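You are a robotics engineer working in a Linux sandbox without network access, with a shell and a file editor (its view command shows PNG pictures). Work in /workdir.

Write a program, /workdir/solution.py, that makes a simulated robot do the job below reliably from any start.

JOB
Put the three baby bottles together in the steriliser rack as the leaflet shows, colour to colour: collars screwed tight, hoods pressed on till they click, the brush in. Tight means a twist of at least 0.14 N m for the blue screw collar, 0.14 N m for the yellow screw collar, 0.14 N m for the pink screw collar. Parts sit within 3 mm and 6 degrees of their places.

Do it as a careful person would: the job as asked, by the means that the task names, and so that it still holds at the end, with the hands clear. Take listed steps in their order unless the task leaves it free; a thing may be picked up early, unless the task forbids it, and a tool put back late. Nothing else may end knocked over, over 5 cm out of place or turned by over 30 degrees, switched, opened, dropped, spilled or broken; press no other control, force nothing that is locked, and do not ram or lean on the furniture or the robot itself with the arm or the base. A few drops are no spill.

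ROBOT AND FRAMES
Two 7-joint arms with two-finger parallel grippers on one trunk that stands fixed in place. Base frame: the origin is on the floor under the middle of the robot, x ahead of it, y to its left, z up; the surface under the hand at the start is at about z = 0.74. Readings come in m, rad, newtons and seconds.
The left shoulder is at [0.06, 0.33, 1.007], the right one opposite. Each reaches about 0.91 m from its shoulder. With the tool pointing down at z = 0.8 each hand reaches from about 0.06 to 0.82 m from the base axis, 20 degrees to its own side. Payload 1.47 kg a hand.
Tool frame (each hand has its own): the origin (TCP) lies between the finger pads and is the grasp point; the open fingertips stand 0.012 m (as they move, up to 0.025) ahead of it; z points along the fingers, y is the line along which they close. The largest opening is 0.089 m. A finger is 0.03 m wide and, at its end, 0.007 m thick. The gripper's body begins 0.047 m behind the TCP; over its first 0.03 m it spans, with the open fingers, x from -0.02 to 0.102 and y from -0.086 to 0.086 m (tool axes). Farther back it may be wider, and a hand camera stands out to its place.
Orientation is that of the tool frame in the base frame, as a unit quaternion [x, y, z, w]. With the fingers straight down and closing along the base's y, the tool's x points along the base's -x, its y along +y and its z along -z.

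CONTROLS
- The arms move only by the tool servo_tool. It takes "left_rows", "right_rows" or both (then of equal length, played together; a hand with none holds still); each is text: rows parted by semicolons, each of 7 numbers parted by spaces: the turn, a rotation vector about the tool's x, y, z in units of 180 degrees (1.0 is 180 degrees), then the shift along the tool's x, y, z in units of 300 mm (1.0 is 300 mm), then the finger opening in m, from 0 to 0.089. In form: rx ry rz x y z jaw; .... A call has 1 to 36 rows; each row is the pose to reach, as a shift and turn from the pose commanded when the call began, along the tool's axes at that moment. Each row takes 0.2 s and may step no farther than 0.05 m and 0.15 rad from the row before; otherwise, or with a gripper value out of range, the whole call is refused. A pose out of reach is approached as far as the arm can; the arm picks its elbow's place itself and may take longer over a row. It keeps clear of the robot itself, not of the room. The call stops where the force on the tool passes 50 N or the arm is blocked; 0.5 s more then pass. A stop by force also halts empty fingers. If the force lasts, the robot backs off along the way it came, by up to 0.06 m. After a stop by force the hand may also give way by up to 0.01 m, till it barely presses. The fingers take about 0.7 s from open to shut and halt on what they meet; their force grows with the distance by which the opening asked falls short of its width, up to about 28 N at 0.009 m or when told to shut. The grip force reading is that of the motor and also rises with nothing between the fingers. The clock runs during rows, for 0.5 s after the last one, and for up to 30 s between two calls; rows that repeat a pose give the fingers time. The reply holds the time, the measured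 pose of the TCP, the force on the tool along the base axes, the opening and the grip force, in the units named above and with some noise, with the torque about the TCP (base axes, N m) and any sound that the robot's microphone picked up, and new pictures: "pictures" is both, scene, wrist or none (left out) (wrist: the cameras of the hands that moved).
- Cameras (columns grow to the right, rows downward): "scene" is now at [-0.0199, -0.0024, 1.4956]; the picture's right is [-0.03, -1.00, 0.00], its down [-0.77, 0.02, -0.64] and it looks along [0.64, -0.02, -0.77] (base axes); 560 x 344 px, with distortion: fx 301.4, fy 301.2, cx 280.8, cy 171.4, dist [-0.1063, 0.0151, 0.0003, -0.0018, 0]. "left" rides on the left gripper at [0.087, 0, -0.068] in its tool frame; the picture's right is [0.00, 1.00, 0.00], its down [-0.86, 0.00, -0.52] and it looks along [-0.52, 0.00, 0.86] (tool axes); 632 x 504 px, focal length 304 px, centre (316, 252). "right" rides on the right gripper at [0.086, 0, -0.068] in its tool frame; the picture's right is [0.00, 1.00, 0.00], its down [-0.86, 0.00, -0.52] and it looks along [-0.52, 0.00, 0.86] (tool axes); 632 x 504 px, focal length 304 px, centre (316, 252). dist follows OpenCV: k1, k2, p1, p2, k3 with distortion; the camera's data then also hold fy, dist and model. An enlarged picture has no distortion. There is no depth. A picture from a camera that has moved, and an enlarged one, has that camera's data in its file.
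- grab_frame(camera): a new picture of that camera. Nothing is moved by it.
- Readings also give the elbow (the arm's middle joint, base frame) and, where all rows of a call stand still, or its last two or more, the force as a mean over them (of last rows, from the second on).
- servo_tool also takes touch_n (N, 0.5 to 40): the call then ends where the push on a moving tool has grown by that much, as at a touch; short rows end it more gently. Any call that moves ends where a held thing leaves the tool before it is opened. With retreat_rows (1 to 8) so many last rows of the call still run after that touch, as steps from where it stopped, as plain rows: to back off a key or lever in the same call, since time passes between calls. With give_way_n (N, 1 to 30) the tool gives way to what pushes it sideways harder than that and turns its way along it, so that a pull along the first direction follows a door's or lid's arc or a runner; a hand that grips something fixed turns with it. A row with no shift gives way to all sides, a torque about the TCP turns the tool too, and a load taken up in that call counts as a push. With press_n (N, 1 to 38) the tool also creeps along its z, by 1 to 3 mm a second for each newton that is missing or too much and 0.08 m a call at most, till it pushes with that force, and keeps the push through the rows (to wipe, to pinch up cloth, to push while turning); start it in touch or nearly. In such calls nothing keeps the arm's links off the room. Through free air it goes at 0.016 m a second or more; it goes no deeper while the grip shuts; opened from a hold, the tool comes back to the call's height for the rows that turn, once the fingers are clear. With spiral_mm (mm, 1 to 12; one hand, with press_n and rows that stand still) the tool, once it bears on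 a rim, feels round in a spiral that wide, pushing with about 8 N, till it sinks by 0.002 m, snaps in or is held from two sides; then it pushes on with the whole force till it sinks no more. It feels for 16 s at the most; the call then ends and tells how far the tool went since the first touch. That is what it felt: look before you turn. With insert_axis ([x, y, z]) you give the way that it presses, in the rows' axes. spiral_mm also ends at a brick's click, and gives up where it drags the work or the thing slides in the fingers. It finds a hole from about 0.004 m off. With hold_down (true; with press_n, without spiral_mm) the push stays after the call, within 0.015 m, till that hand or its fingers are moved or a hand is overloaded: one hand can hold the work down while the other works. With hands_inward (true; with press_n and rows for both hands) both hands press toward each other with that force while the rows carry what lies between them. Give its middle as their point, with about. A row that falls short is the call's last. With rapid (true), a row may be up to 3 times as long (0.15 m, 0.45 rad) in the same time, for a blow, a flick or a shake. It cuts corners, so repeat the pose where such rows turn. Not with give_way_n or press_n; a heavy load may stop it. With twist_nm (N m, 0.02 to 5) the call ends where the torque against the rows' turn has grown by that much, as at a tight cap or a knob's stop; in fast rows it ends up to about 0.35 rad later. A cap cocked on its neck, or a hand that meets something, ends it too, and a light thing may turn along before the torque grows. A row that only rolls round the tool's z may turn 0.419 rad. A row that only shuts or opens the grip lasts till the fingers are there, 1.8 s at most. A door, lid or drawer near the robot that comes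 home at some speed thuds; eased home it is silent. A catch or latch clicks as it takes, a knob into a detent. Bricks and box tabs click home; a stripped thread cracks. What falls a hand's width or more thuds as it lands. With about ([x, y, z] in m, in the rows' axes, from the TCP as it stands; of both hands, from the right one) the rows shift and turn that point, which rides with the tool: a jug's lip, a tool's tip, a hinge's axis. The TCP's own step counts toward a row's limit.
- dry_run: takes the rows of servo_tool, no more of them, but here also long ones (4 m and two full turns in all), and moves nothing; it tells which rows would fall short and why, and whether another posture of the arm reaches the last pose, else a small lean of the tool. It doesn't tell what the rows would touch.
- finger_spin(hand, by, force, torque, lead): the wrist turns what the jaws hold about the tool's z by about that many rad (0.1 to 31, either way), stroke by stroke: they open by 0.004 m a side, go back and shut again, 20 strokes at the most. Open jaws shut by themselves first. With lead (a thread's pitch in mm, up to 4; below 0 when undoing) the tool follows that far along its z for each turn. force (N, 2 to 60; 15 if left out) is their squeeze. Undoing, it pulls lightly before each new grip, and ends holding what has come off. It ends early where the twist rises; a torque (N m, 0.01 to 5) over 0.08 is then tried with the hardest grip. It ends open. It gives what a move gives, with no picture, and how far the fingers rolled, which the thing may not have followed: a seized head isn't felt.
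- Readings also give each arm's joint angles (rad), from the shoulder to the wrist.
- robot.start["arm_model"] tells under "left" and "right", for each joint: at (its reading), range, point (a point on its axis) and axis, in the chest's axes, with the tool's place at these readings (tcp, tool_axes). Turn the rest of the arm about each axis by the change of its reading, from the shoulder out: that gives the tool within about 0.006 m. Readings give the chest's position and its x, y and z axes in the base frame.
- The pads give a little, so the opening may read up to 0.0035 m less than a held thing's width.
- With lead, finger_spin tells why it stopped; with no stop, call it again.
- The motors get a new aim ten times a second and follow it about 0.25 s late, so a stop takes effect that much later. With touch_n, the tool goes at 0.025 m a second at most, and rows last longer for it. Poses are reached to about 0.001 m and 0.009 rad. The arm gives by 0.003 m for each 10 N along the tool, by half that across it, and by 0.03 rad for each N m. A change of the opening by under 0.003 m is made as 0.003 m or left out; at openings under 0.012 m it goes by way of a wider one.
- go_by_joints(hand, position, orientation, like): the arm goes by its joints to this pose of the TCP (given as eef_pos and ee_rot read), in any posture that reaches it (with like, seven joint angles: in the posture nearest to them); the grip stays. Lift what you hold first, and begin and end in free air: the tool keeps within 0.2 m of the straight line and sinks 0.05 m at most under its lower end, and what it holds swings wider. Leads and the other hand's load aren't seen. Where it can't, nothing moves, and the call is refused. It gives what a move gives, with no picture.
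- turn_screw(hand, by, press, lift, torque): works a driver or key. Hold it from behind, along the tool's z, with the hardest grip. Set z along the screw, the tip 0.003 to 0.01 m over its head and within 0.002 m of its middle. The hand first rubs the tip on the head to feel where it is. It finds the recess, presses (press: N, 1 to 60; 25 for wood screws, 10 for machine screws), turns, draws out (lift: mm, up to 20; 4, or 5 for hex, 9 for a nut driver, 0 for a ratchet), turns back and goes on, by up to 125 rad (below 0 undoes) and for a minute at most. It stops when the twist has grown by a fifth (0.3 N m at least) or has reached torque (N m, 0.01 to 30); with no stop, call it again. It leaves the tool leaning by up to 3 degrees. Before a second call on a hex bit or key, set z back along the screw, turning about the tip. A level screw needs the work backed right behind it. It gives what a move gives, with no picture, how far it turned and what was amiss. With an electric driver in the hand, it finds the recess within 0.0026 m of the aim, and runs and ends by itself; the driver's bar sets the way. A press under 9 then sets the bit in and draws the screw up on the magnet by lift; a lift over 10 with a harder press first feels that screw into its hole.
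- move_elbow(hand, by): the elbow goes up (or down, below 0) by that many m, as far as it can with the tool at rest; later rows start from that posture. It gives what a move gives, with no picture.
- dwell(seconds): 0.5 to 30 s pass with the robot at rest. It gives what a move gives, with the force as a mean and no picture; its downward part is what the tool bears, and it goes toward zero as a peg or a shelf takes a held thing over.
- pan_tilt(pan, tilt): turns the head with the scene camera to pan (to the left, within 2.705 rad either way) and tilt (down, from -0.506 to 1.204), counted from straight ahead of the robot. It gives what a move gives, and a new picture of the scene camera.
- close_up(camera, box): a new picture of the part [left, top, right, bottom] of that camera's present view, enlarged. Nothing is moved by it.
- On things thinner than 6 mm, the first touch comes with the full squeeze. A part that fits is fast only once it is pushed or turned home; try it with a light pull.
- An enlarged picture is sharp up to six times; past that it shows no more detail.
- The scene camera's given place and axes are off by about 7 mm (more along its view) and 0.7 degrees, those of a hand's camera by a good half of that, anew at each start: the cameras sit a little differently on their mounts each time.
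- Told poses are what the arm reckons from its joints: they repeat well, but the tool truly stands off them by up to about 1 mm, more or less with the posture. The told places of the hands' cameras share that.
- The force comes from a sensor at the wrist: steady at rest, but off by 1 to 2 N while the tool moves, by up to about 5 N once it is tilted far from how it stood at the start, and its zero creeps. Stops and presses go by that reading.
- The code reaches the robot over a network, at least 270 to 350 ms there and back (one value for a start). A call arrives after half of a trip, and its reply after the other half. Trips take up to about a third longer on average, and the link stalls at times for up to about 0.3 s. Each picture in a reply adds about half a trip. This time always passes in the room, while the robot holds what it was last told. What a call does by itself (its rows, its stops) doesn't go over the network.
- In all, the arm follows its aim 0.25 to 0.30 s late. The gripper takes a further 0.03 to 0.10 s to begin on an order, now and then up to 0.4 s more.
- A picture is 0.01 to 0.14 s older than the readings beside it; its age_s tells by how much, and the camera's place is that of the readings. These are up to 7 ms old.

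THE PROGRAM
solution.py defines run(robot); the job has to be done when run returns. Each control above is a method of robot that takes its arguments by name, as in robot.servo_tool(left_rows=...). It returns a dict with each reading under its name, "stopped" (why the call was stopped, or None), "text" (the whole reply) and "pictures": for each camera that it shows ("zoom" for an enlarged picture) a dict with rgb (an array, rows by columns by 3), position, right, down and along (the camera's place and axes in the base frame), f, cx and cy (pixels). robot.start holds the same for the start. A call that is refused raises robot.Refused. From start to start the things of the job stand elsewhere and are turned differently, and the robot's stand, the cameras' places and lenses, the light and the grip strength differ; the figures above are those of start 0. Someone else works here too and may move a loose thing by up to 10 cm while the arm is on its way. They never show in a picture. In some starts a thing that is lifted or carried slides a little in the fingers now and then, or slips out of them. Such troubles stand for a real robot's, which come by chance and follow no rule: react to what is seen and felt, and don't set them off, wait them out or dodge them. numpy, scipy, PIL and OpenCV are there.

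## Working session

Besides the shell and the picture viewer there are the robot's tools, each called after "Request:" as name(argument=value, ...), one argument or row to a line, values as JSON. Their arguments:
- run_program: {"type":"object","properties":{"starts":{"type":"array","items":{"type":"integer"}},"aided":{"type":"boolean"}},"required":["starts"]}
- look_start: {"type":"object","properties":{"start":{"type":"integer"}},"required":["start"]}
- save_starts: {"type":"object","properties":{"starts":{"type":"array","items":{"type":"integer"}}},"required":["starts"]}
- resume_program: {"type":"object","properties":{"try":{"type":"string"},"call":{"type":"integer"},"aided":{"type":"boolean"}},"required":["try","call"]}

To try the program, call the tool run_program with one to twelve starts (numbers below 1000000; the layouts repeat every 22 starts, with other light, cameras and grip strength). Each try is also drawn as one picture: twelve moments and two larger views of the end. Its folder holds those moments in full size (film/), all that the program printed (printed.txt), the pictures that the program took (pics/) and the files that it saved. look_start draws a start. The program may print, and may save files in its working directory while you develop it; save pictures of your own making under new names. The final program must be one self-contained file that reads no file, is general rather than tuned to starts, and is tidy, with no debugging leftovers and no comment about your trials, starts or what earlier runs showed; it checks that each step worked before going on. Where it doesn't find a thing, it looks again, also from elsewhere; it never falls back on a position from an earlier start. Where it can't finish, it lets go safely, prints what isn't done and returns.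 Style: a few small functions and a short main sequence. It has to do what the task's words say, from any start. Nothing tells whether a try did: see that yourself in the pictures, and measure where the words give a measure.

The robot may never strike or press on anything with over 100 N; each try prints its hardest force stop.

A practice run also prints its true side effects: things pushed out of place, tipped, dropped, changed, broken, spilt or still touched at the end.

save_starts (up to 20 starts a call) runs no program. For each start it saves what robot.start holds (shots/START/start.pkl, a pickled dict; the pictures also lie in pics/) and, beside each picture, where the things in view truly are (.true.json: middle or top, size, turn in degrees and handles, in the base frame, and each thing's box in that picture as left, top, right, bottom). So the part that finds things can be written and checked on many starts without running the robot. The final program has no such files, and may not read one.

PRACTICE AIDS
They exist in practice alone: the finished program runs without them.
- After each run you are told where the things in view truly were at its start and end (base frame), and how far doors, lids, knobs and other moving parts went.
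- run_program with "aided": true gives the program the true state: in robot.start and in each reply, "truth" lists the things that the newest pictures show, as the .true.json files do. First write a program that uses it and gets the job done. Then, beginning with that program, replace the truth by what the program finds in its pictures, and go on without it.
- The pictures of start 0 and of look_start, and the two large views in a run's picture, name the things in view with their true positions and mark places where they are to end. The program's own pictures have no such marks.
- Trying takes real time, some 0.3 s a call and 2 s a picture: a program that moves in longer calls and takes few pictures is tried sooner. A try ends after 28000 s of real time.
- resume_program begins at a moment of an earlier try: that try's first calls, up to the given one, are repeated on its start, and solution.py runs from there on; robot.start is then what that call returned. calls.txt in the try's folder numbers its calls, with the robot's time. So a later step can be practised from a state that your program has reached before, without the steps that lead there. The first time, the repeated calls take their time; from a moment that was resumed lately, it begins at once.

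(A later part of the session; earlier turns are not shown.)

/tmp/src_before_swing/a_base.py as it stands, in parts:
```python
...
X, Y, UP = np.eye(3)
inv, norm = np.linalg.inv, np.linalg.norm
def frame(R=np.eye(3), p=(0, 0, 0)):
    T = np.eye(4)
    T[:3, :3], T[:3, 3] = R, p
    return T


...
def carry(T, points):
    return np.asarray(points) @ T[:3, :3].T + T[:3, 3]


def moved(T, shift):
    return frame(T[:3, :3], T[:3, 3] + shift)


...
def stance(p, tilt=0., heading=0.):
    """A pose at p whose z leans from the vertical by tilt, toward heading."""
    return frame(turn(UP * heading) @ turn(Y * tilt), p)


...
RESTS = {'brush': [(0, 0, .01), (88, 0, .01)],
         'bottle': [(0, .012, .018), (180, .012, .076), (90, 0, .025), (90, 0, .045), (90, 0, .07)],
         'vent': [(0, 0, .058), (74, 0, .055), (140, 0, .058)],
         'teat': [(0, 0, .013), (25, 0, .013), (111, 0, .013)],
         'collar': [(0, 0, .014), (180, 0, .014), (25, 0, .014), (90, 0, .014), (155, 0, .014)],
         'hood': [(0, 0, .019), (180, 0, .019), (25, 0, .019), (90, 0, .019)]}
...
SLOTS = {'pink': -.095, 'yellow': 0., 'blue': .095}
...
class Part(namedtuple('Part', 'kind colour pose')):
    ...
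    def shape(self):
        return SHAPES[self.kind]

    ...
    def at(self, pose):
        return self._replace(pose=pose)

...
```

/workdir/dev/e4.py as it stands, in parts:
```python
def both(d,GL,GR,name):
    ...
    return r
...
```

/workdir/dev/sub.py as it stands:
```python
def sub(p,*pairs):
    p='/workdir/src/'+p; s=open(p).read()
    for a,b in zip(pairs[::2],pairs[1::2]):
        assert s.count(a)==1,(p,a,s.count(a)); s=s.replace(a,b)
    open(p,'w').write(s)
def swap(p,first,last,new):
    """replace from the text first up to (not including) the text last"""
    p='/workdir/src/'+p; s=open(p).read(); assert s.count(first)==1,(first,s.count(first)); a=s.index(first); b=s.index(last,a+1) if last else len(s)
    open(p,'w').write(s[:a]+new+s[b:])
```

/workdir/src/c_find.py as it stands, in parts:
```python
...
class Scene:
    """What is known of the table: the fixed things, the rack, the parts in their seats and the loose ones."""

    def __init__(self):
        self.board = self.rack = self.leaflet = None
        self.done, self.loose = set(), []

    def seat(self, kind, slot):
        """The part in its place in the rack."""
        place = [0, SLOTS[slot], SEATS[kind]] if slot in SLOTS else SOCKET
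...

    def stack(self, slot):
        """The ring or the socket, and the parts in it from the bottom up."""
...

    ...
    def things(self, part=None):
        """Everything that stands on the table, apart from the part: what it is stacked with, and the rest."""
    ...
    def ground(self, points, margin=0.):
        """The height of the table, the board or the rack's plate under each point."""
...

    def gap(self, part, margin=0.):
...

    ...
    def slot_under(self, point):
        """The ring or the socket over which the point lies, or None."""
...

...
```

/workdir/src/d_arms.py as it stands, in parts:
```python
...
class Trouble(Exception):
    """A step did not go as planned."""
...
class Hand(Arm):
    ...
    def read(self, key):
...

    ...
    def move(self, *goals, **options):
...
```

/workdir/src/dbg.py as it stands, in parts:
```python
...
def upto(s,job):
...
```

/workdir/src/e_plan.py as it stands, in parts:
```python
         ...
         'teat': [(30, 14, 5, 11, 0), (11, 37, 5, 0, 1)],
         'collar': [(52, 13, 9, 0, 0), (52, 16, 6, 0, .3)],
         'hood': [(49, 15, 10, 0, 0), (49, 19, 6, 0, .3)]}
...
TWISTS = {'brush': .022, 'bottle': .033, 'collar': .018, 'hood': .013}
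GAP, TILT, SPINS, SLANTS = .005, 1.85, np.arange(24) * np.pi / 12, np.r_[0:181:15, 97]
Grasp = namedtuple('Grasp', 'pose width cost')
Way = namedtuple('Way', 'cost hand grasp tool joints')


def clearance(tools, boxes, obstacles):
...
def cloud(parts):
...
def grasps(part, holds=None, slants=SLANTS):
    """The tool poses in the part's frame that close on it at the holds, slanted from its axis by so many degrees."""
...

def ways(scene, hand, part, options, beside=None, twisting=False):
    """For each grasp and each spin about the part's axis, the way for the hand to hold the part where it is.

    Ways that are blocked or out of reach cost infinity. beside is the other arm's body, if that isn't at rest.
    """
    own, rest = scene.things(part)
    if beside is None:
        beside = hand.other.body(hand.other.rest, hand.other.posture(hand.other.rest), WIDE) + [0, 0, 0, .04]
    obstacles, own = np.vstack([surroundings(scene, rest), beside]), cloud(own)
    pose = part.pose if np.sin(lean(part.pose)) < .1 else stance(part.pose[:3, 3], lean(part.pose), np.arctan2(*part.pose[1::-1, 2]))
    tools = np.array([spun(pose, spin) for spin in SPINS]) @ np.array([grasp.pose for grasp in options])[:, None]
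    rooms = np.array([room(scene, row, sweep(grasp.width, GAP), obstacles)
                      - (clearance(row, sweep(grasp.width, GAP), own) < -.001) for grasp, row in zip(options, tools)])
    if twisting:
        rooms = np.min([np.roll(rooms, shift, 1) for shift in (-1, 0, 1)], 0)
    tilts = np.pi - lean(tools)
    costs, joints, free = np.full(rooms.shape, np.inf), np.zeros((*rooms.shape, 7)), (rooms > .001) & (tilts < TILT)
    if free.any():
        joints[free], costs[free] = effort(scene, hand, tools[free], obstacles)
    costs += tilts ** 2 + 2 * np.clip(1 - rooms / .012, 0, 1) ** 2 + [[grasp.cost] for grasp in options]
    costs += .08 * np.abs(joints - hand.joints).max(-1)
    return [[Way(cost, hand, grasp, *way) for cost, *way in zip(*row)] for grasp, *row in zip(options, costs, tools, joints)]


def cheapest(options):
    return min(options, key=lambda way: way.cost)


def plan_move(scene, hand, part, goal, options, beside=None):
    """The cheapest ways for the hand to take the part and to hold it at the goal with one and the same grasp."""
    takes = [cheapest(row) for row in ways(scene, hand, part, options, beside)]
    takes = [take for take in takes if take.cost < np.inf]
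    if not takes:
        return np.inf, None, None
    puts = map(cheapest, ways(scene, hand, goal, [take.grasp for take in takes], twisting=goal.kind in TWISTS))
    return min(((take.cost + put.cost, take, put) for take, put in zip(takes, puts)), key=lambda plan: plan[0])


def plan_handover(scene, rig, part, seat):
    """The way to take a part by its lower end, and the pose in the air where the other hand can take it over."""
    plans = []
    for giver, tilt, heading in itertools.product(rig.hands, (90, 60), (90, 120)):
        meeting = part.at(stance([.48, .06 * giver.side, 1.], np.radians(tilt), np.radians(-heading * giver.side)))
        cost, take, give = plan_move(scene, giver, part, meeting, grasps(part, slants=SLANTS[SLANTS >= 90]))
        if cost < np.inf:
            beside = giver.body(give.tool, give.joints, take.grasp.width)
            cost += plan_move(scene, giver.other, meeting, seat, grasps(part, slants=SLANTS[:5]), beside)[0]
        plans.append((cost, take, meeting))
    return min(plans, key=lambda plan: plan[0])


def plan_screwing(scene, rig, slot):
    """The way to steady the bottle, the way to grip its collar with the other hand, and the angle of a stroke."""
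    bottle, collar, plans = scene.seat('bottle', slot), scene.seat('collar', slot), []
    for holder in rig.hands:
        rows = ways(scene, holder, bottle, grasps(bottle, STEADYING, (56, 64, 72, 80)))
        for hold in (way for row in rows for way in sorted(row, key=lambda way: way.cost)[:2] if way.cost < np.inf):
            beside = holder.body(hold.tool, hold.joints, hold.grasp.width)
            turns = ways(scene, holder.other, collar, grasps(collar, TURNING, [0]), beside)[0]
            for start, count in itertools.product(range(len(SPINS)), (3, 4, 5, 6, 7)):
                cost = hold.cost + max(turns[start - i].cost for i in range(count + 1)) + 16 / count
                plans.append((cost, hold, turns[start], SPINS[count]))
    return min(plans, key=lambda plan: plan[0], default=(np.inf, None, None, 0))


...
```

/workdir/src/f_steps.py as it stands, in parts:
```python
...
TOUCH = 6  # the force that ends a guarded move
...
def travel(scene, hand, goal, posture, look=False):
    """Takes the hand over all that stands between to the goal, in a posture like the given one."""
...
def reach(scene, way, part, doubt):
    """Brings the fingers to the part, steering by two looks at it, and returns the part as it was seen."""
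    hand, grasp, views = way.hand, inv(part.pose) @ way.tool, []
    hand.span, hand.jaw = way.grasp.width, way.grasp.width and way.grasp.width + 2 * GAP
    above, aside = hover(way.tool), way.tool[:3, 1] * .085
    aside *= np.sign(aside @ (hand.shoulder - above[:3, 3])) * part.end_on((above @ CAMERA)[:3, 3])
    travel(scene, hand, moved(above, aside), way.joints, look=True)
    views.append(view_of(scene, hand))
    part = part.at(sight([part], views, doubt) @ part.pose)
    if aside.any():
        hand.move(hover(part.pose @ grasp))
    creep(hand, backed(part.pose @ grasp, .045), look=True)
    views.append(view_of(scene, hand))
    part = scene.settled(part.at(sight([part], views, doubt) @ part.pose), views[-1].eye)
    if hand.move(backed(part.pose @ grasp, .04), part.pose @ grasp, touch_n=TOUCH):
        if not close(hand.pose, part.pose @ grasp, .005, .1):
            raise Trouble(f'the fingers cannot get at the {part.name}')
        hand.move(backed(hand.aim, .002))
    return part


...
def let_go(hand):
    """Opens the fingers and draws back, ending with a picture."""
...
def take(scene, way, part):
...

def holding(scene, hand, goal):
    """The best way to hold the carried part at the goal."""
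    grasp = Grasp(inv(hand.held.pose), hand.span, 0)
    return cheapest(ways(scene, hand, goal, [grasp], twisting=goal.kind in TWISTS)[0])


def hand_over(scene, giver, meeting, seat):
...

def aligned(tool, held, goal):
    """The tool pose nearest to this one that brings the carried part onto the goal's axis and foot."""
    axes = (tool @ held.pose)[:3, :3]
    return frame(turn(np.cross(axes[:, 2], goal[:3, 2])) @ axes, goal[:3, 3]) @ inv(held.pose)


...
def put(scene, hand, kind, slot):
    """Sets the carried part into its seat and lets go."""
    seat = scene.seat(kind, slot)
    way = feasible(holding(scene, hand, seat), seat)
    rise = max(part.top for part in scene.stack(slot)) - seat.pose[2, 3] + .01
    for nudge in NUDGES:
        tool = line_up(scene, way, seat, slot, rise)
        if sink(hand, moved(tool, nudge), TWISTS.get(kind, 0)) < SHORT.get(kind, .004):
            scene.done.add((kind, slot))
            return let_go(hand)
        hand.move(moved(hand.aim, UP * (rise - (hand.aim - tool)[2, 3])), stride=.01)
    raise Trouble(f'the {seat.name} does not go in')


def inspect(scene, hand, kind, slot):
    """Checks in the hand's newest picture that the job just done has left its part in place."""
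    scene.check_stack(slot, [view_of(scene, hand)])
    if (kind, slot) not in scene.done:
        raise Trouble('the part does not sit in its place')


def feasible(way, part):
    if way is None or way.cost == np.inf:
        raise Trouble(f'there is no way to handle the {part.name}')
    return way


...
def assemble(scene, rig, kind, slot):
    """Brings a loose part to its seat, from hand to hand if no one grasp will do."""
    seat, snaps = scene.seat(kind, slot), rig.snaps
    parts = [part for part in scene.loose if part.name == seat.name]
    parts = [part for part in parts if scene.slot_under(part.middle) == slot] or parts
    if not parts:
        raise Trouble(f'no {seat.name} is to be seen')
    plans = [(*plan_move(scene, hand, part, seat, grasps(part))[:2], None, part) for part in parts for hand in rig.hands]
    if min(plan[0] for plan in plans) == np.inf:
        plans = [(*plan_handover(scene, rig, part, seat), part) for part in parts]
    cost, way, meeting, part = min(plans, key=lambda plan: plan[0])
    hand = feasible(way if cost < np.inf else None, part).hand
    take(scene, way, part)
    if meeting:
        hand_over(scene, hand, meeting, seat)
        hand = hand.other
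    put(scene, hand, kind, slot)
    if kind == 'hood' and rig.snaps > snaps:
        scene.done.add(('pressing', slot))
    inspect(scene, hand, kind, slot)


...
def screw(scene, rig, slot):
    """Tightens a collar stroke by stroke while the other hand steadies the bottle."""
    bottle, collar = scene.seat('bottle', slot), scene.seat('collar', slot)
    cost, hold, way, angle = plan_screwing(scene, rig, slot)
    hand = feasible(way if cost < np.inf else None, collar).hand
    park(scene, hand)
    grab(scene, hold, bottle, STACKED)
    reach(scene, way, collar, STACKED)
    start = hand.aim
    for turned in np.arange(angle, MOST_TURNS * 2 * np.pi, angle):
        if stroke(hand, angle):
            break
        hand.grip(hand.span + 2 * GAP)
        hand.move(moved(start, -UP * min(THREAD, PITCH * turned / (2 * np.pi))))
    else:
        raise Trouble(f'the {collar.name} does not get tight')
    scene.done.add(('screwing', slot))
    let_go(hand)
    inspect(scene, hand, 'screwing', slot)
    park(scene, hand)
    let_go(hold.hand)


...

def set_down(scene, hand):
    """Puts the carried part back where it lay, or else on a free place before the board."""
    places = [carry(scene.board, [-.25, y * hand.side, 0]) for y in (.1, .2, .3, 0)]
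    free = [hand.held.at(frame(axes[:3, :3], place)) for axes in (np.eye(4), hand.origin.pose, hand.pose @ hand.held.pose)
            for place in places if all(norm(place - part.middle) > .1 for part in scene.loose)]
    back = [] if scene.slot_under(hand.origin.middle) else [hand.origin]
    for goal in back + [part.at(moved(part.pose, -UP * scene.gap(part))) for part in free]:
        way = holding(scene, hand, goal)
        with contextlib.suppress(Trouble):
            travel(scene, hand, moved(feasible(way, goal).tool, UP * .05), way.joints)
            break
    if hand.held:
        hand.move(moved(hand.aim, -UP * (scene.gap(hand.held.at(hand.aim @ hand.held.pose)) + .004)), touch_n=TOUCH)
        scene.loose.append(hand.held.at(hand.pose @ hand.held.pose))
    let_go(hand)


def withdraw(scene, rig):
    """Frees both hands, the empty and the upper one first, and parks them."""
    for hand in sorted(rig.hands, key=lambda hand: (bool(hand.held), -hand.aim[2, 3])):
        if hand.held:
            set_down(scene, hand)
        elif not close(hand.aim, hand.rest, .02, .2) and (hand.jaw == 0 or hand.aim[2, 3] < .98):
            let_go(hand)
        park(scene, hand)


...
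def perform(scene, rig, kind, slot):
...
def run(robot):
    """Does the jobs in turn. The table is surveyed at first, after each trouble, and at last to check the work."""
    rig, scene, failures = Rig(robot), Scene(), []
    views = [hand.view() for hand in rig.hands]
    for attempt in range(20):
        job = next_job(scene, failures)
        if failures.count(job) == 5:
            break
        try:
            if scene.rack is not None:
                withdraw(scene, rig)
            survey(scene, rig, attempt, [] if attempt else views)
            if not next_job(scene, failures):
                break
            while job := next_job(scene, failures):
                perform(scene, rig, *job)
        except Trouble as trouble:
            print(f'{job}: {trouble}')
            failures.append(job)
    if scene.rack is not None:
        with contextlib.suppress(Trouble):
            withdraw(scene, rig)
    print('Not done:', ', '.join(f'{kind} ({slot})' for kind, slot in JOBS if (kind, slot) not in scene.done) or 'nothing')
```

```bash
cd /workdir; python3 - <<'E'
exec(open('/workdir/dev/sub.py').read())
sub('c_find.py',"""        self.done, self.loose = set(), []
""","""        self.done, self.loose, self.tried = set(), [], []

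    def without(self, parts):
        scene = copy.copy(self)
        scene.loose = [other for other in self.loose if not any(other is part for part in parts)]
        return scene
""", '''"""What is known of the table: the fixed things, the rack, the parts in their seats and the loose ones."""''',
'''"""What is known of the table: the fixed things, the rack, the jobs done and the loose parts.

    tried holds the tool poses that were used since a job last went well.
    """''')
sub('e_plan.py',"""    costs += .08 * np.abs(joints - hand.joints).max(-1)
""","""    costs += .08 * np.abs(joints - hand.joints).max(-1)
    costs += sum(norm((tools - tool) * [1, 1, 1, 10], axis=(2, 3)) < .5 for tool in scene.tried)
""")
swap('e_plan.py','def cheapest(','def plan_screwing(','''def cheapest(options):
    """The way or plan that costs least."""
    return min(options, key=lambda option: option[0], default=NO_WAY)


def plan_move(scene, rig, part, goal):
    """The best way to take the part so that the same grasp can hold it at the goal, at the cost of both."""
    options, plans = grasps(part), []
    for hand in rig.hands:
        takes = [take for take in map(cheapest, ways(scene, hand, part, options)) if take.cost < np.inf]
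        puts = ways(scene.without([part]), hand, goal, [take.grasp for take in takes]) if takes else []
        plans += [take._replace(cost=take.cost + cheapest(row).cost) for take, row in zip(takes, puts)]
    return cheapest(plans)


def resting_places(scene, part):
    """The part on free places away from the rack: upright if it can stand, or lying with its top toward the robot."""
    places = carry(scene.board, list(itertools.product((-.24, -.08, .02), (-.32, -.24, .24, .32), [0])))
    places = [place for place in sorted(places, key=lambda place: norm(place - part.middle))
              if all(norm((place - thing.middle)[:2]) > .1 for thing in scene.things(part)[1])]
    attitudes = [(0, 0)] * (part.kind != 'vent') + [(LYING[part.kind], heading) for heading in (180, 120, 240, 60, 300)]
    for attitude, place in itertools.product(attitudes, places[:3]):
        goal = part.at(stance(place, *np.radians(attitude)) @ frame(p=-UP * part.shape.height / 2))
        yield goal.at(moved(goal.pose, -UP * scene.gap(goal)))


def plan_shift(scene, rig, part, seat=None):
    """A way to take the part and a place to lay it down; given a seat, one from which it can be taken there."""
    if min(cheapest(sum(ways(scene, hand, part, grasps(part)), [])).cost for hand in rig.hands) < np.inf:
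        for goal in resting_places(scene, part):
            way = plan_move(scene, rig, part, goal)
            if way.cost < np.inf and (not seat or plan_move(scene.without([part]), rig, goal, seat).cost < np.inf):
                return way, goal
    return NO_WAY, None


''')
sub('e_plan.py',"Way = namedtuple('Way', 'cost hand grasp tool joints')\n","Way = namedtuple('Way', 'cost hand grasp tool joints')\nNO_WAY = Way(np.inf, None, None, None, None)\n",
 "def ways(scene, hand, part, options, beside=None, twisting=False):","def ways(scene, hand, part, options, beside=None):",
 "    if twisting:\n","    if twisted:\n",
 "    return min(plans, key=lambda plan: plan[0], default=(np.inf, None, None, 0))","    return cheapest(plans)")
E
grep -n "twist" src/e_plan.py src/f_steps.py | head -20
```

```text
src/e_plan.py:13:# The last stretch over which a part is twisted as it goes into its seat.
src/e_plan.py:106:    if twisted:
src/f_steps.py:140:    return cheapest(ways(scene, hand, goal, [grasp], twisting=goal.kind in TWISTS)[0])
src/f_steps.py:176:def sink(hand, tool, twist):
src/f_steps.py:177:    """Lowers the carried part till it bears, twisting to and fro over the last stretch; tells how far short it stops."""
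src/f_steps.py:178:    goal, heights = tool @ hand.held.pose, np.arange(twist, -.0041, -.0015) if twist else [-.004]
src/f_steps.py:179:    swings = itertools.cycle(np.array([0, 1, 2, 1, 0, -1, -2, -1]) * (.135 if twist else 0))
src/f_steps.py:213:TIGHT, MOST_TURNS = .22, 3.5  # the twist aimed at in N m, and more turns than a collar ever needs
src/f_steps.py:246:    A stop by twist turns the tool back a little, so the turn goes on in short plain steps once the collar resists.
src/f_steps.py:248:    start, zero, twist, careful = hand.aim, hand.read('moment')[2], 0, 0
src/f_steps.py:252:    while twist < TIGHT and (left := angle - rotvec(inv(start) @ hand.aim)[2]) > .03:
src/f_steps.py:253:        if careful or twist > .06:
src/f_steps.py:255:            twist, careful = hand.read('moment')[2] - zero, max(careful - 1, 0)
src/f_steps.py:257:            careful = 2 * hand.move(threaded(hand.aim, left), swing=.13, twist_nm=.08)
src/f_steps.py:258:    return twist >= TIGHT
```

```bash
cd /workdir; python3 - <<'E'
exec(open('/workdir/dev/sub.py').read())
sub('e_plan.py',"def ways(scene, hand, part, options, beside=None):","def ways(scene, hand, part, options, beside=None, twisting=False):","    if twisted:\n","    if twisting:\n",
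"""        puts = ways(scene.without([part]), hand, goal, [take.grasp for take in takes]) if takes else []
        plans += [take._replace(cost=take.cost + cheapest(row).cost) for take, row in zip(takes, puts)]
""","""        puts = placings(scene.without([part]), hand, goal, [take.grasp for take in takes]) if takes else []
        plans += [take._replace(cost=take.cost + put.cost) for take, put in zip(takes, puts)]
""","def plan_move(",'''def placings(scene, hand, goal, options):
    """For each grasp, the best way to hold a part at the goal."""
    return [cheapest(row) for row in ways(scene, hand, goal, options, twisting=goal.kind in TWISTS and goal.flat)]


def plan_move(''',
"""    attitudes = [(0, 0)] * (part.kind != 'vent') + [(LYING[part.kind], heading) for heading in (180, 120, 240, 60, 300)]
""","""    lying = min((rest[0] for rest in RESTS[part.kind]), key=lambda tilt: abs(tilt - 90))
    attitudes = [(0, 0)] * (part.kind != 'vent') + [(lying, heading) for heading in (180, 120, 240, 60, 300)]
""","def plan_screwing(",'''def hindrance(scene, plan, places, spare=None):
    """A loose part near the places, other than the spare one, that keeps plan(scene) from finding a way, or None."""
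    near = sorted(scene.without([spare]).loose, key=lambda part: norm(part.middle - places, axis=1).min())[:4]
    return next((part for n, part in enumerate(near, 1) if plan(scene.without(near[:n]))[0] < np.inf), None)


def plan_screwing(''',
"plans.append((cost, hold, turns[start], SPINS[count]))\n    return cheapest(plans)","plans.append((cost, hold, turns[start], SPINS[count]))\n    return cheapest([*plans, (np.inf, None, None, 0)])")
swap('f_steps.py','def holding(','def aligned(','''def holding(scene, hand, goal):
    """The best way to hold the carried part at the goal."""
    return feasible(placings(scene, hand, goal, [Grasp(inv(hand.held.pose), hand.span, 0)])[0], goal)


''')
sub('f_steps.py',"    way = feasible(holding(scene, hand, seat), seat)\n","    way = holding(scene, hand, seat)\n",
"    if way is None or way.cost == np.inf:","    if way.cost == np.inf:",
"    hand.span, hand.jaw = way.grasp.width,","    scene.tried.append(way.tool)\n    hand.span, hand.jaw = way.grasp.width,",
"    rise = max(part.top for part in scene.stack(slot))","    scene.tried.append(way.tool)\n    rise = max(part.top for part in scene.stack(slot))",
"""                perform(scene, rig, *job)
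""","""                perform(scene, rig, *job)
                scene.tried.clear()
""")
swap('f_steps.py',"    plans = [(*plan_move(scene, hand, part, seat, grasps(part))[:2]","    if kind == 'hood' and",'''    way, part = min(((plan_move(scene, rig, part, seat), part) for part in parts), key=lambda plan: plan[0].cost)
    if way.cost == np.inf:
        other = hindrance(scene, lambda scene: plan_move(scene, rig, part, seat), [part.middle, seat.middle], part)
        shift(scene, rig, *([other] if other else [part, seat]))
    hand = way.hand
    take(scene, way, part)
    put(scene, hand, kind, slot)
''')
sub('f_steps.py','''"""Brings a loose part to its seat, from hand to hand if no one grasp will do."""''','''"""Brings a loose part to its seat. If no one grasp will do, a part in the way or the part itself is moved first."""''',
"""    hand = feasible(way if cost < np.inf else None, collar).hand
""","""    if cost == np.inf and (other := hindrance(scene, lambda scene: plan_screwing(scene, rig, slot), [bottle.middle - X * .1])):
        shift(scene, rig, other)
    hand = feasible(way if cost < np.inf else NO_WAY, collar).hand
""")
swap('f_steps.py','def set_down(','def withdraw(','')
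sub('f_steps.py','def inspect(','''def set_down(scene, hand, goal):
    """Lowers the carried part onto the table at the goal, or else on a free place, and lets go."""
    for goal in itertools.chain([] if scene.slot_under(goal.middle) else [goal], resting_places(scene, goal)):
        with contextlib.suppress(Trouble):
            way = holding(scene, hand, goal)
            travel(scene, hand, moved(way.tool, UP * .05), way.joints)
            break
    if hand.held:
        hand.move(moved(hand.aim, -UP * (scene.gap(hand.held.at(hand.aim @ hand.held.pose)) + .004)), touch_n=TOUCH)
        scene.loose.append(hand.held.at(hand.pose @ hand.held.pose))
    let_go(hand)


def shift(scene, rig, part, seat=None):
    """Moves a loose part to a free place, from where it can be taken to the seat if one is given; the job starts anew."""
    way, goal = plan_shift(scene, rig, part, seat)
    take(scene, feasible(way, part), part)
    set_down(scene, way.hand, goal)
    raise Trouble(f'the {part.name} had to be moved first')


def inspect(''',"            set_down(scene, hand)\n","            set_down(scene, hand, hand.origin)\n")
E
((echo "SS=[3,13]"; cat dev/mock.py) | src/py > /tmp/a.txt 2>&1 & (echo "SS=[15,19];VERBOSE=1"; cat dev/mock.py) | src/py > /tmp/b.txt 2>&1; wait); cut -c1-1200 /tmp/a.txt /tmp/b.txt
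```

```text
Not done: nothing
3 71s rows 1058 calls 317 swings 55 legs [53  2] t 4 lift 0.18 0.06 !UNREACHED [0.5091 0.1831 1.0019] [ 1.1  1.2 -0.2  0.2 -0.4  1.8 -1.5]
('bottle', 'pink'): the pink bottle had to be moved first
('screwing', 'yellow'): the blue hood had to be moved first
Not done: nothing
13 76s rows 1322 calls 364 swings 65 legs [60  5] t 6 lift 0.15 0.11 [spare 16 legs 2 z 0.94 l ]
('screwing', 'yellow'): the blue hood had to be moved first
Not done: nothing
15 76s rows 1181 calls 335 swings 58 legs [57  1] t 4 lift 0.15 0.08 brl22:0.1/15 bol55:0.0/0 bor55:0.1/15 bor55:0.1/15 vel40:1.3/60 vel40:1.5/60 vel40:2.1/75 tel30:0.1/0 tel30:0.2/15 tel30:0.2/15 cor52:0.1/15 col52:0.1/15 col52:0.1/15 hol49:1.4/20 hol49:0.3/15 cor52:1.4/0 col52:1.2/0 col52:1.2/0 hol49:0.2/15 hol49:0.1/0 hol49:0.1/0 hol0:0.0/0 hol0:0.0/0 hol0:0.0/0
('hood', 'blue'): the blue hood had to be moved first
Not done: nothing
19 69s rows 1199 calls 344 swings 59 legs [54  5] t 7 lift 0.13 0.13 brr22:0.1/15 bor55:0.2/15 bor55:0.1/15 bor55:0.1/15 vel40:1.3/60 vel40:2.9/90 vel40:1.7/60 tel30:0.0/0 tel30:0.0/0 [spare 14 legs 1 z 1.03 l ] tel30:0.1/15 cor52:0.1/0 cor52:0.1/0 col52:0.1/0 col52:1.2/0 cor52:1.4/0 col52:1.1/0 hor49:0.0/0 hol49:0.1/0 hol49:3.4/60 hol49:0.6/30 hol49:2.7/90 hol0:0.1/0 hol0:0.0/0 hol0:0.0/0
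```

```bash
cd /workdir; cat > dev/t_drop.py <<'E'
rng=np.random.default_rng(SEED)
for kind in KINDS:
    res=[]; t0=time.time()
    while len(res)<N:
        s=rng.choice(SURVEYS); slot=rng.choice(list(SLOTS)) if kind!='brush' else 'socket'; sc,rig=upto(s,(kind,slot)); seat=sc.seat(kind,slot)
        own=[p for p in sc.loose if p.name==seat.name]; old=own[rng.integers(len(own))]; sc=sc.without([old])
        u=rng.random(); p=old.middle*u+seat.middle*(1-u)+rng.normal(0,.06,3)
        tilts=sorted({r[0] for r in RESTS[kind] if r[0] not in (25,155,140) and not (kind=='vent' and r[0]==0)}); tilt=rng.choice(tilts)
        part=old.at(stance(p,np.radians(tilt),rng.uniform(0,6.28))@frame(p=-UP*old.shape.height/2)); part=part.at(moved(part.pose,-UP*sc.gap(part)))
        obs=np.vstack([cloud(sc.things()[1])[:,:3],sc.leaflet])
        if KDTree(obs).query(np.vstack([part.points,part.middle]))[0].min()<.005 or sc.slot_under(part.middle) or np.ptp(sc.ground(part.points))>0: continue
        if carry(inv(sc.board),part.middle)[0]>.17 and abs(carry(inv(sc.board),part.middle)[1])<.2: continue
        sc.loose.append(part); w=plan_move(sc,rig,part,seat)
        if w.cost<np.inf: r='D'
        elif hindrance(sc,lambda sc:plan_move(sc,rig,part,seat),[part.middle,seat.middle],part): r='B'
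        elif plan_shift(sc,rig,part,seat)[1]: r='S'
        else:
            r='-'; any_=min(cheapest(sum(ways(sc,h,part,grasps(part)),[])).cost for h in rig.hands)<np.inf
            near=sorted(sc.things(part)[1],key=lambda t:norm((t.middle-part.middle)[:2]))[0]
            print('  none:',kind,s,'tilt',tilt,'rel rack',np.round((part.middle-sc.rack[:3,3])*1000),'axis',np.round(part.pose[:3,2],1),'grasp' if any_ else 'nograsp',near.kind,f'{norm((near.middle-part.middle)[:2])*1000:.0f}',flush=True)
        res.append(r)
    print(kind,''.join(sorted(res)),f'{time.time()-t0:.0f}s',flush=True)
E
((echo "SEED=0;N=30;KINDS=['bottle','teat','brush']"; cat dev/t_drop.py) | timeout 560 src/py > /tmp/a.txt 2>&1 & (echo "SEED=1;N=30;KINDS=['vent','hood','collar']"; cat dev/t_drop.py) | timeout 560 src/py > /tmp/b.txt 2>&1; wait); cut -c1-200 /tmp/a.txt /tmp/b.txt
```

```text
  none: bottle 5 tilt 180 rel rack [132. 153.  48.] axis [ 0. -0. -1.] grasp hood 64
  none: bottle 5 tilt 180 rel rack [174. 245.  48.] axis [ 0. -0. -1.] grasp hood 77
bottle --DDDDDDDDDDDDDDDSSSSSSSSSSSSS 142s
teat DDDDDDDDDDDDDDDDDDDDDDDDDDSSSS 65s
  none: brush 0 tilt 88 rel rack [ 111. -163.    8.] axis [-0.8 -0.6  0. ] grasp hood 123
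brush -BBDDDDDDDDDDDDDDDDDDDDDDDDSSS 56s
vent DDDDDDDDDDDDDDDDDDDDDDDDDDDDDD 119s
hood DDDDDDDDDDDDDDDSSSSSSSSSSSSSSS 364s
  none: collar 0 tilt 180 rel rack [  11. -241.    7.] axis [-0. -0. -1.] grasp hood 60
  none: collar 18 tilt 180 rel rack [ 155. -251.    7.] axis [ 0. -0. -1.] grasp hood 162
  none: collar 15 tilt 180 rel rack [  64. -289.    7.] axis [ 0.  0. -1.] grasp collar 72
  none: collar 12 tilt 180 rel rack [ 144. -227.    7.] axis [ 0.  0. -1.] grasp collar 135
  none: collar 12 tilt 180 rel rack [ -41. -229.    7.] axis [-0.  0. -1.] grasp collar 64
```

```bash
cd /workdir; python3 - <<'E'
exec(open('/workdir/dev/sub.py').read())
sub('e_plan.py',"'collar': [(52, 13, 9, 0, 0), (52, 16, 6, 0, .3)],","'collar': [(52, 13, 9, 0, 0), (52, 16, 6, 0, .3), (52, 7, 6, 0, .6)],")
E
src/py <<'E'
sc,rig=upto(12,('collar','yellow')); seat=sc.seat('collar','yellow'); old=[p for p in sc.loose if p.name==seat.name][0]; sc=sc.without([old])
part=old.at(stance(sc.rack[:3,3]+[.144,-.227,0],np.pi)); part=part.at(moved(part.pose,-UP*sc.gap(part))); sc.loose.append(part)
h=rig.hands[1]; why(sc,h,part,grasps(part))
t=time.time(); w,g=plan_shift(sc,rig,part,seat); print(time.time()-t,w.cost,g and (g.middle,g.pose[:3,2]))
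g=list(resting_places(sc,part))[3]; print(g.middle,g.pose[:3,2]); why(sc.without([part]),h,g,grasps(part))
E
```

```text
r 52 h0  165 top hhh3333333hrrr33333333hh
r 52 h0  165 bot rrr333333333333333333rrr
r 52 h-0  180 top 777777777hrrrrr777777777
r 52 h0  165 top hhh3333333hrrr33333333hh
r 52 h0  165 bot rrr333333333333333333rrr
r 52 h-0  180 top 777777777hrrrrr777777777
r 52 h3  105 bot rr_____________________x
r 52 h-1  120 bot rrrrrh5xxx5551xxxxhrrxxx
r 52 h-5  135 top rrr___________________xr
r 52 h-5  135 bot rrrrrh6666666axxxa6rrrrr
r 52 h-7  150 top rrrrh885558hh87x388hhrrr
r 52 h-7  150 bot rrrrh88888j88j88888hhrrr
r 52 h-9  165 top hhh9999999hrrr9999999hhh
r 52 h-9  165 bot rrr999999999999999999rrr
r 52 h-9  180 top 999999999hrrrrr999999999
10.19407844543457 5.574626779670403 (array([0.378 , 0.194 , 0.7667]), array([-1.,  0.,  0.]))
[ 0.638  -0.286   0.7787] [-1.  0.  0.]
r 52 h25   30 bot 8_______________________
r 52 h22   45 top r_______________________
r 52 h22   45 bot 9_______________________
r 52 h20   60 top h1_____________________1
r 52 h20   60 bot 91_____________________1
r 52 h16   75 top rr_____________________r
r 52 h16   75 bot 94_____________________4
r 52 h13   90 top rr_____________________r
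r 52 h13   90 bot 98_____________________8
r 52 h10  105 top rr_____________________r
r 52 h10  105 bot 94_____________________4
r 52 h6  120 top rr_____________________r
r 52 h6  120 bot rr_____________________h
r 52 h4  135 top r_______________________
r 52 h4  135 bot r_______________________
r 52 h1  150 top r_______________________
r 52 h11   97 top rr_____________________r
r 52 h11   97 bot 96_____________________6
r 52 h30   30 bot 9_______________________
r 52 h28   45 top r1_____________________r
r 52 h28   45 bot 91_____________________1
r 52 h24   60 top h4_____________________4
r 52 h24   60 bot 94_____________________j
r 52 h20   75 top rr_____________________r
r 52 h20   75 bot 97_____________________7
r 52 h16   90 top rrr___________________xr
r 52 h16   90 bot 992___________________x9
r 52 h12  105 top rr_____________________r
r 52 h12  105 bot 97_____________________7
r 52 h8  120 top rr_____________________r
r 52 h8  120 bot hr_____________________h
r 52 h4  135 top rr_____________________r
r 52 h4  135 bot rr_____________________r
r 52 h2  150 top r_______________________
r 52 h14   97 top rr_____________________r
r 52 h14   97 bot 99_____________________9
r 52 h21   30 bot 9_______________________
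r 52 h19   45 top r1_____________________1
r 52 h19   45 bot 91_____________________1
r 52 h15   60 top h4_____________________h
r 52 h15   60 bot 94_____________________4
r 52 h11   75 top rr_____________________r
r 52 h11   75 bot 97_____________________7
r 52 h7   90 top rrr___________________rr
r 52 h7   90 bot 992___________________19
r 52 h3  105 top rr_____________________r
r 52 h3  105 bot 97_____________________7
r 52 h-1  120 top rr_____________________r
r 52 h-1  120 bot rr_____________________r
r 52 h-5  135 top rr_____________________r
r 52 h-5  135 bot rr_____________________r
r 52 h-7  150 top r_______________________
r 52 h5   97 top rr_____________________r
r 52 h5   97 bot 99_____________________9
```

```bash
cd /workdir; src/build dev "MOST=8"
```

```text
1546 lines
```

Request:
run_program(
  starts=[22,35,41,37],
  aided=true,
)

```text
start 22: the program ran to its end; ended at 1296 s after 470 calls; force stops 0; side effects: none; picture: runs/042_start22/film.png
truly, at the start (base frame, m): blue baby bottle middle [0.625, -0.441, 0.768], turned 180.0 degrees; vent tube middle [0.739, 0.248, 0.766], turned 45.0 degrees; rubber teat middle [0.577, 0.398, 0.773], turned -179.0 degrees; yellow baby bottle middle [0.667, 0.245, 0.808], turned 89.0 degrees; vent tube middle [0.448, 0.022, 0.777], turned -136.0 degrees; rubber teat middle [0.655, 0.392, 0.773], turned 11.0 degrees; pink baby bottle middle [0.757, -0.279, 0.808], turned -118.0 degrees; vent tube middle [0.782, 0.475, 0.754], turned -56.0 degrees; rubber teat middle [0.464, 0.316, 0.773], turned 25.0 degrees; teat brush middle [0.643, -0.157, 0.808], turned -163.0 degrees; blue screw collar middle [0.462, -0.157, 0.766], turned 25.0 degrees; blue bottle hood middle [0.679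, 0.161, 0.773], turned -109.0 degrees; yellow screw collar middle [0.493, -0.361, 0.762], turned 17.0 degrees; yellow bottle hood middle [0.602, -0.222, 0.773], turned 67.0 degrees; pink screw collar middle [0.448, -0.265, 0.764], turned 138.0 degrees; pink bottle hood middle [0.552, 0.326, 0.773], turned -2.0 degrees
truly, at the end (base frame, m): blue baby bottle middle [0.547, 0.148, 0.816], turned -32.0 degrees; vent tube middle [0.547, 0.147, 0.851], turned -12.0 degrees; yellow baby bottle middle [0.546, 0.053, 0.816], turned 68.0 degrees; pink baby bottle middle [0.546, -0.043, 0.816], turned -78.0 degrees; teat brush middle [0.608, 0.006, 0.816], turned -141.0 degrees; blue screw collar middle [0.547, 0.148, 0.874], turned 58.0 degrees; blue bottle hood middle [0.547, 0.148, 0.904], turned -98.0 degrees; yellow screw collar middle [0.546, 0.053, 0.874], turned 112.0 degrees; yellow bottle hood middle [0.546, 0.053, 0.904], turned 103.0 degrees; pink screw collar middle [0.546, -0.043, 0.874], turned 55.0 degrees; pink bottle hood middle [0.546, -0.043, 0.904], turned -25.0 degrees
survey #4 rack [0.5425 0.0533 0.76  ] 16 loose; 0 done
== brush socket #4 t=14.8 real=64
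== bottle yellow #19 t=80.0 real=103
== bottle pink #34 t=122.3 real=138
== bottle blue #55 t=177.2 real=186
== vent yellow #70 t=217.8 real=219
== vent pink #85 t=265.2 real=258
('vent', 'pink'): the left arm finds no way
survey #107 rack [0.5446 0.0535 0.76  ] 11 loose; 5 done
== vent blue #107 t=329.6 real=305
== vent pink #123 t=377.5 real=338
('vent', 'pink'): the left arm finds no way
survey #142 rack [0.5443 0.0541 0.76  ] 10 loose; 6 done
== vent pink #142 t=446.8 real=406
== teat yellow #158 t=502.0 real=443
== teat pink #172 t=540.5 real=481
== teat blue #186 t=579.4 real=518
== collar yellow #200 t=615.2 real=549
== collar pink #215 t=659.0 real=589
== collar blue #229 t=698.7 real=619
== screwing yellow #244 t=741.9 real=652
== screwing pink #291 t=863.0 real=827
== screwing blue #336 t=981.0 real=1014
== hood yellow #379 t=1099.2 real=1233
== hood pink #394 t=1138.4 real=1263
== hood blue #409 t=1179.5 real=1294
== pressing yellow #422 t=1214.8 real=1322
== pressing pink #428 t=1233.5 real=1336
== pressing blue #434 t=1249.6 real=1349
survey #447 rack [0.5458 0.0526 0.76  ] 0 loose; 22 done
Not done: nothing
real 1384 s, sim 1296.0 s

start 35: the program ran to its end; ended at 800 s after 254 calls; force stops 0; side effects: none; picture: runs/042_start35/film.png
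truly, at the start (base frame, m): blue baby bottle middle [0.681, -0.145, 0.808], turned -167.0 degrees; vent tube middle [0.727, 0.208, 0.766], turned 25.0 degrees; yellow baby bottle middle [0.705, 0.129, 0.808], turned -87.0 degrees; vent tube middle [0.633, 0.176, 0.766], turned 92.0 degrees; rubber teat middle [0.577, 0.233, 0.773], turned -161.0 degrees; pink baby bottle middle [0.861, -0.3, 0.768], turned -90.0 degrees; vent tube middle [0.504, 0.237, 0.766], turned 90.0 degrees; rubber teat middle [0.675, 0.36, 0.773], turned 134.0 degrees; teat brush middle [0.756, -0.203, 0.808], turned -5.0 degrees; blue screw collar middle [0.446, -0.09, 0.763], turned 59.0 degrees; blue bottle hood middle [0.442, -0.001, 0.769], turned 154.0 degrees; yellow screw collar middle [0.579, -0.212, 0.766], turned 154.0 degrees; yellow bottle hood middle [0.488, -0.251, 0.773], turned -149.0 degrees; pink screw collar middle [0.674, 0.06, 0.766], turned -89.0 degrees; pink bottle hood middle [0.542, 0.374, 0.773], turned -62.0 degrees; steriliser rack middle [0.565, 0.003, 0.77], turned -90.0 degrees
truly, at the end (base frame, m): blue baby bottle middle [0.543, 0.099, 0.816], turned -137.0 degrees; vent tube middle [0.725, 0.203, 0.766], turned 73.0 degrees; rubber teat middle [0.791, 0.376, 0.768], turned -178.0 degrees; yellow baby bottle middle [0.543, 0.003, 0.816], turned -108.0 degrees; vent tube middle [0.543, 0.003, 0.851], turned 103.0 degrees; rubber teat middle [0.577, 0.233, 0.773], turned -161.0 degrees; pink baby bottle middle [0.544, -0.091, 0.816], turned -85.0 degrees; vent tube middle [0.504, 0.237, 0.766], turned 90.0 degrees; rubber teat middle [0.675, 0.36, 0.773], turned 134.0 degrees; teat brush middle [0.605, -0.043, 0.816], turned 18.0 degrees; blue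 screw collar middle [0.446, -0.09, 0.763], turned 59.0 degrees; blue bottle hood middle [0.442, -0.001, 0.769], turned 154.0 degrees; yellow screw collar middle [0.579, -0.212, 0.766], turned 154.0 degrees; yellow bottle hood middle [0.48, -0.245, 0.773], turned -156.0 degrees; pink screw collar middle [0.674, 0.06, 0.766], turned -89.0 degrees; pink bottle hood middle [0.542, 0.374, 0.773], turned -62.0 degrees
survey #4 rack [0.5423 0.0031 0.76  ] 16 loose; 0 done
== brush socket #4 t=15.2 real=62
== bottle yellow #20 t=80.4 real=102
== bottle pink #36 t=128.3 real=137
('bottle', 'pink'): the pink bottle had to be moved first
survey #56 rack [0.5427 0.0037 0.76  ] 14 loose; 2 done
== bottle blue #56 t=188.1 real=185
== bottle pink #71 t=234.4 real=223
('bottle', 'pink'): the fingers cannot get at the pink bottle
survey #83 rack [0.5422 0.004  0.76  ] 13 loose; 3 done
== bottle pink #83 t=273.8 real=250
('bottle', 'pink'): the fingers cannot get at the pink bottle
survey #95 rack [0.5424 0.0039 0.76  ] 13 loose; 3 done
== bottle pink #95 t=317.0 real=280
== vent yellow #111 t=366.8 real=311
('vent', 'yellow'): the left arm finds no way
survey #132 rack [0.5426 0.0034 0.76  ] 12 loose; 4 done
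== vent pink #132 t=430.9 real=361
('vent', 'pink'): the fingers missed the vent
survey #145 rack [0.5431 0.0032 0.76  ] 12 loose; 4 done
== vent blue #145 t=480.9 real=395
('vent', 'blue'): the left arm finds no way
survey #166 rack [0.5424 0.0038 0.76  ] 12 loose; 4 done
== vent yellow #166 t=553.4 real=451
== vent pink #182 t=612.5 real=499
('vent', 'pink'): the left arm finds no way
survey #203 rack [0.5429 0.0036 0.76  ] 11 loose; 5 done
== vent blue #203 t=683.7 real=552
('vent', 'blue'): the left arm finds no way
survey #223 rack [0.5425 0.0034 0.76  ] 11 loose; 5 done
== vent pink #223 t=748.6 real=601
('vent', 'pink'): the left arm finds no way
real 633 s, sim 800.2 s

start 41: the program crashed; ended at 1275 s after 468 calls; force stops 0; side effects: none; picture: runs/042_start41/film.png
truly, at the start (base frame, m): blue baby bottle middle [0.814, -0.209, 0.796], turned 87.0 degrees; vent tube middle [0.655, 0.382, 0.766], turned 161.0 degrees; rubber teat middle [0.713, 0.234, 0.773], turned 15.0 degrees; yellow baby bottle middle [0.685, 0.07, 0.808], turned -161.0 degrees; vent tube middle [0.753, 0.501, 0.754], turned 162.0 degrees; rubber teat middle [0.482, 0.467, 0.768], turned -64.0 degrees; pink baby bottle middle [0.729, -0.107, 0.808], turned -74.0 degrees; vent tube middle [0.47, 0.377, 0.762], turned -86.0 degrees; rubber teat middle [0.545, 0.336, 0.773], turned 127.0 degrees; teat brush middle [0.681, -0.032, 0.808], turned -128.0 degrees; blue screw collar middle [0.535, -0.14, 0.766], turned 62.0 degrees; blue bottle hood middle [0.378, 0.303, 0.761], turned 20.0 degrees; yellow screw collar middle [0.598, -0.306, 0.766], turned 177.0 degrees; yellow bottle hood middle [0.614, -0.194, 0.773], turned 178.0 degrees; pink screw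 collar middle [0.444, -0.014, 0.762], turned 136.0 degrees; pink bottle hood middle [0.729, 0.351, 0.773], turned 176.0 degrees
truly, at the end (base frame, m): blue baby bottle middle [0.544, 0.148, 0.816], turned 123.0 degrees; yellow baby bottle middle [0.544, 0.054, 0.816], turned -166.0 degrees; vent tube middle [0.545, 0.148, 0.851], turned 134.0 degrees; rubber teat middle [0.545, 0.148, 0.897], turned 169.0 degrees; pink baby bottle middle [0.543, -0.042, 0.816], turned -53.0 degrees; vent tube middle [0.543, -0.041, 0.851], turned -60.0 degrees; teat brush middle [0.606, 0.005, 0.816], turned -120.0 degrees; blue screw collar middle [0.544, 0.148, 0.874], turned 103.0 degrees; blue bottle hood middle [0.378, 0.296, 0.765], turned 90.0 degrees; yellow screw collar middle [0.544, 0.054, 0.874], turned -137.0 degrees; yellow bottle hood middle [0.543, 0.053, 0.905], turned -145.0 degrees; pink screw collar middle [0.543, -0.042, 0.874], turned 129.0 degrees; pink bottle hood middle [0.543, -0.042, 0.905], turned 140.0 degrees; steriliser rack middle [0.566, 0.053, 0.77], turned -90.0 degrees; green drying board middle [0.618, 0.053, 0.769], turned -90.0 degrees
pink #262 t=738.0 real=689
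== screwing blue #306 t=861.1 real=862
== hood yellow #353 t=982.5 real=1052
== hood pink #368 t=1024.4 real=1097
== hood blue #383 t=1066.5 real=1147
('hood', 'blue'): the blue hood had to be moved first
survey #408 rack [0.5434 0.0535 0.76  ] 1 loose; 18 done
== hood blue #408 t=1149.5 real=1234
('hood', 'blue'): there is no way to handle the blue hood
survey #424 rack [0.5439 0.0525 0.76  ] 1 loose; 18 done
== hood blue #424 t=1203.1 real=1272
('hood', 'blue'): the blue hood had to be moved first
Traceback (most recent call last):
  File "solution.py", line 1544, in run
    try: _run(SPY)
         ~~~~^^^^^
  File "solution.py", line 1443, in run
    survey(scene, rig, attempt, [] if attempt else views)
    ~~~~~~^^^^^^^^^^^^^^^^^^^^^^^^^^^^^^^^^^^^^^^^^^^^^^^
  File "solution.py", line 1517, in survey
    _survey(scene, rig, attempt, *a)
    ~~~~~~~^^^^^^^^^^^^^^^^^^^^^^^^^
  File "solution.py", line 1119, in survey
    if not scene.update(views):
           ~~~~~~~~~~~~^^^^^^^
  File "solution.py", line 684, in update
    self.check_stack(slot, views)
    ~~~~~~~~~~~~~~~~^^^^^^^^^^^^^
  File "solution.py", line 650, in check_stack
    part, score = self.on_stack(seat.kind, slot, views)
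                  ~~~~~~~~~~~~~^^^^^^^^^^^^^^^^^^^^^^^^
  File "solution.py", line 641, in on_stack
    (score, motion), askew = (track([seat], views, doubt) for doubt in (SEATED, FREE))
    ^^^^^^^^^^^^^^^^^^^^^^
  File "solution.py", line 641, in <genexpr>
    (score, motion), askew = (track([seat], views, doubt) for doubt in (SEATED, FREE))
                              ~~~~~^^^^^^^^^^^^^^^^^^^^^^
  File "solution.py", line 1500, in track
    SPY.log.write(f"      fit{FITS} {'held ' if about is not None else ''}{p.name} n={len(views)} was={agreement(parts, views):.2f} score={score:.2f} d={np.round((q.middle-p.middle)*1000,1)} rot={np.degrees(norm(np.cross(p.pose[:3,2],q.pose[:3,2]))):.1f} {versus(q, views[-1].truth)}\n")
                                                                                                                                                                                                                                                                          ~~~~~^^^^
IndexError: list index out of range

start 37: the program ran to its end; ended at 1285 s after 432 calls; force stops 0; side effects: none; picture: runs/042_start37/film.png
truly, at the start (base frame, m): blue baby bottle middle [0.7, -0.232, 0.808], turned -78.0 degrees; vent tube middle [0.601, 0.55, 0.76], turned -51.0 degrees; rubber teat middle [0.772, 0.506, 0.773], turned 94.0 degrees; yellow baby bottle middle [0.647, 0.434, 0.808], turned 92.0 degrees; vent tube middle [0.719, 0.166, 0.766], turned 135.0 degrees; rubber teat middle [0.504, 0.572, 0.767], turned -145.0 degrees; pink baby bottle middle [0.731, -0.074, 0.808], turned -118.0 degrees; vent tube middle [0.629, 0.336, 0.766], turned 175.0 degrees; rubber teat middle [0.672, 0.538, 0.773], turned -166.0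 degrees; teat brush middle [0.678, 0.019, 0.808], turned 172.0 degrees; blue screw collar middle [0.546, -0.176, 0.766], turned -175.0 degrees; blue bottle hood middle [0.446, 0.18, 0.77], turned -107.0 degrees; yellow screw collar middle [0.542, -0.263, 0.762], turned 108.0 degrees; yellow bottle hood middle [0.443, -0.152, 0.769], turned 131.0 degrees; pink screw collar middle [0.447, -0.058, 0.763], turned -101.0 degrees; pink bottle hood middle [0.563, 0.428, 0.773], turned 77.0 degrees
truly, at the end (base frame, m): blue baby bottle middle [0.544, 0.248, 0.816], turned -24.0 degrees; yellow baby bottle middle [0.544, 0.153, 0.816], turned 54.0 degrees; pink baby bottle middle [0.545, 0.058, 0.816], turned -94.0 degrees; vent tube middle [0.544, 0.059, 0.851], turned 128.0 degrees; teat brush middle [0.606, 0.107, 0.816], turned -164.0 degrees; blue screw collar middle [0.544, 0.248, 0.874], turned -143.0 degrees; blue bottle hood middle [0.544, 0.248, 0.904], turned -94.0 degrees; yellow screw collar middle [0.544, 0.153, 0.874], turned -136.0 degrees; yellow bottle hood middle [0.544, 0.153, 0.904], turned -110.0 degrees; pink screw collar middle [0.545, 0.058, 0.874], turned -79.0 degrees; pink bottle hood middle [0.545, 0.058, 0.904], turned 42.0 degrees
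survey #4 rack [0.5426 0.1538 0.76  ] 16 loose; 0 done
== brush socket #4 t=16.5 real=62
== bottle yellow #20 t=87.7 real=104
== bottle pink #35 t=130.2 real=136
== bottle blue #51 t=177.3 real=173
== vent yellow #66 t=217.0 real=207
== vent pink #81 t=265.9 real=245
== vent blue #95 t=312.2 real=283
== teat yellow #111 t=357.3 real=316
('teat', 'yellow'): the teat is not where it was
survey #121 rack [0.5425 0.1538 0.76  ] 9 loose; 7 done
== teat pink #121 t=391.8 real=345
== teat blue #136 t=439.9 real=379
== teat yellow #150 t=476.9 real=412
== collar yellow #164 t=512.9 real=442
== collar pink #179 t=558.1 real=482
== collar blue #194 t=604.5 real=521
== screwing yellow #208 t=645.0 real=554
('screwing', 'yellow'): the blue hood had to be moved first
survey #227 rack [0.5419 0.1541 0.76  ] 3 loose; 13 done
== screwing pink #227 t=704.8 real=611
== screwing blue #271 t=833.8 real=779
== screwing yellow #317 t=955.5 real=951
== hood yellow #361 t=1073.4 real=1167
== hood pink #376 t=1118.1 real=1205
== hood blue #390 t=1157.2 real=1241
== pressing yellow #404 t=1196.0 real=1272
== pressing pink #410 t=1213.5 real=1285
== pressing blue #416 t=1231.5 real=1298
survey #429 rack [0.5436 0.1541 0.76  ] 0 loose; 22 done
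Not done: nothing
real 1338 s, sim 1284.3 s
```

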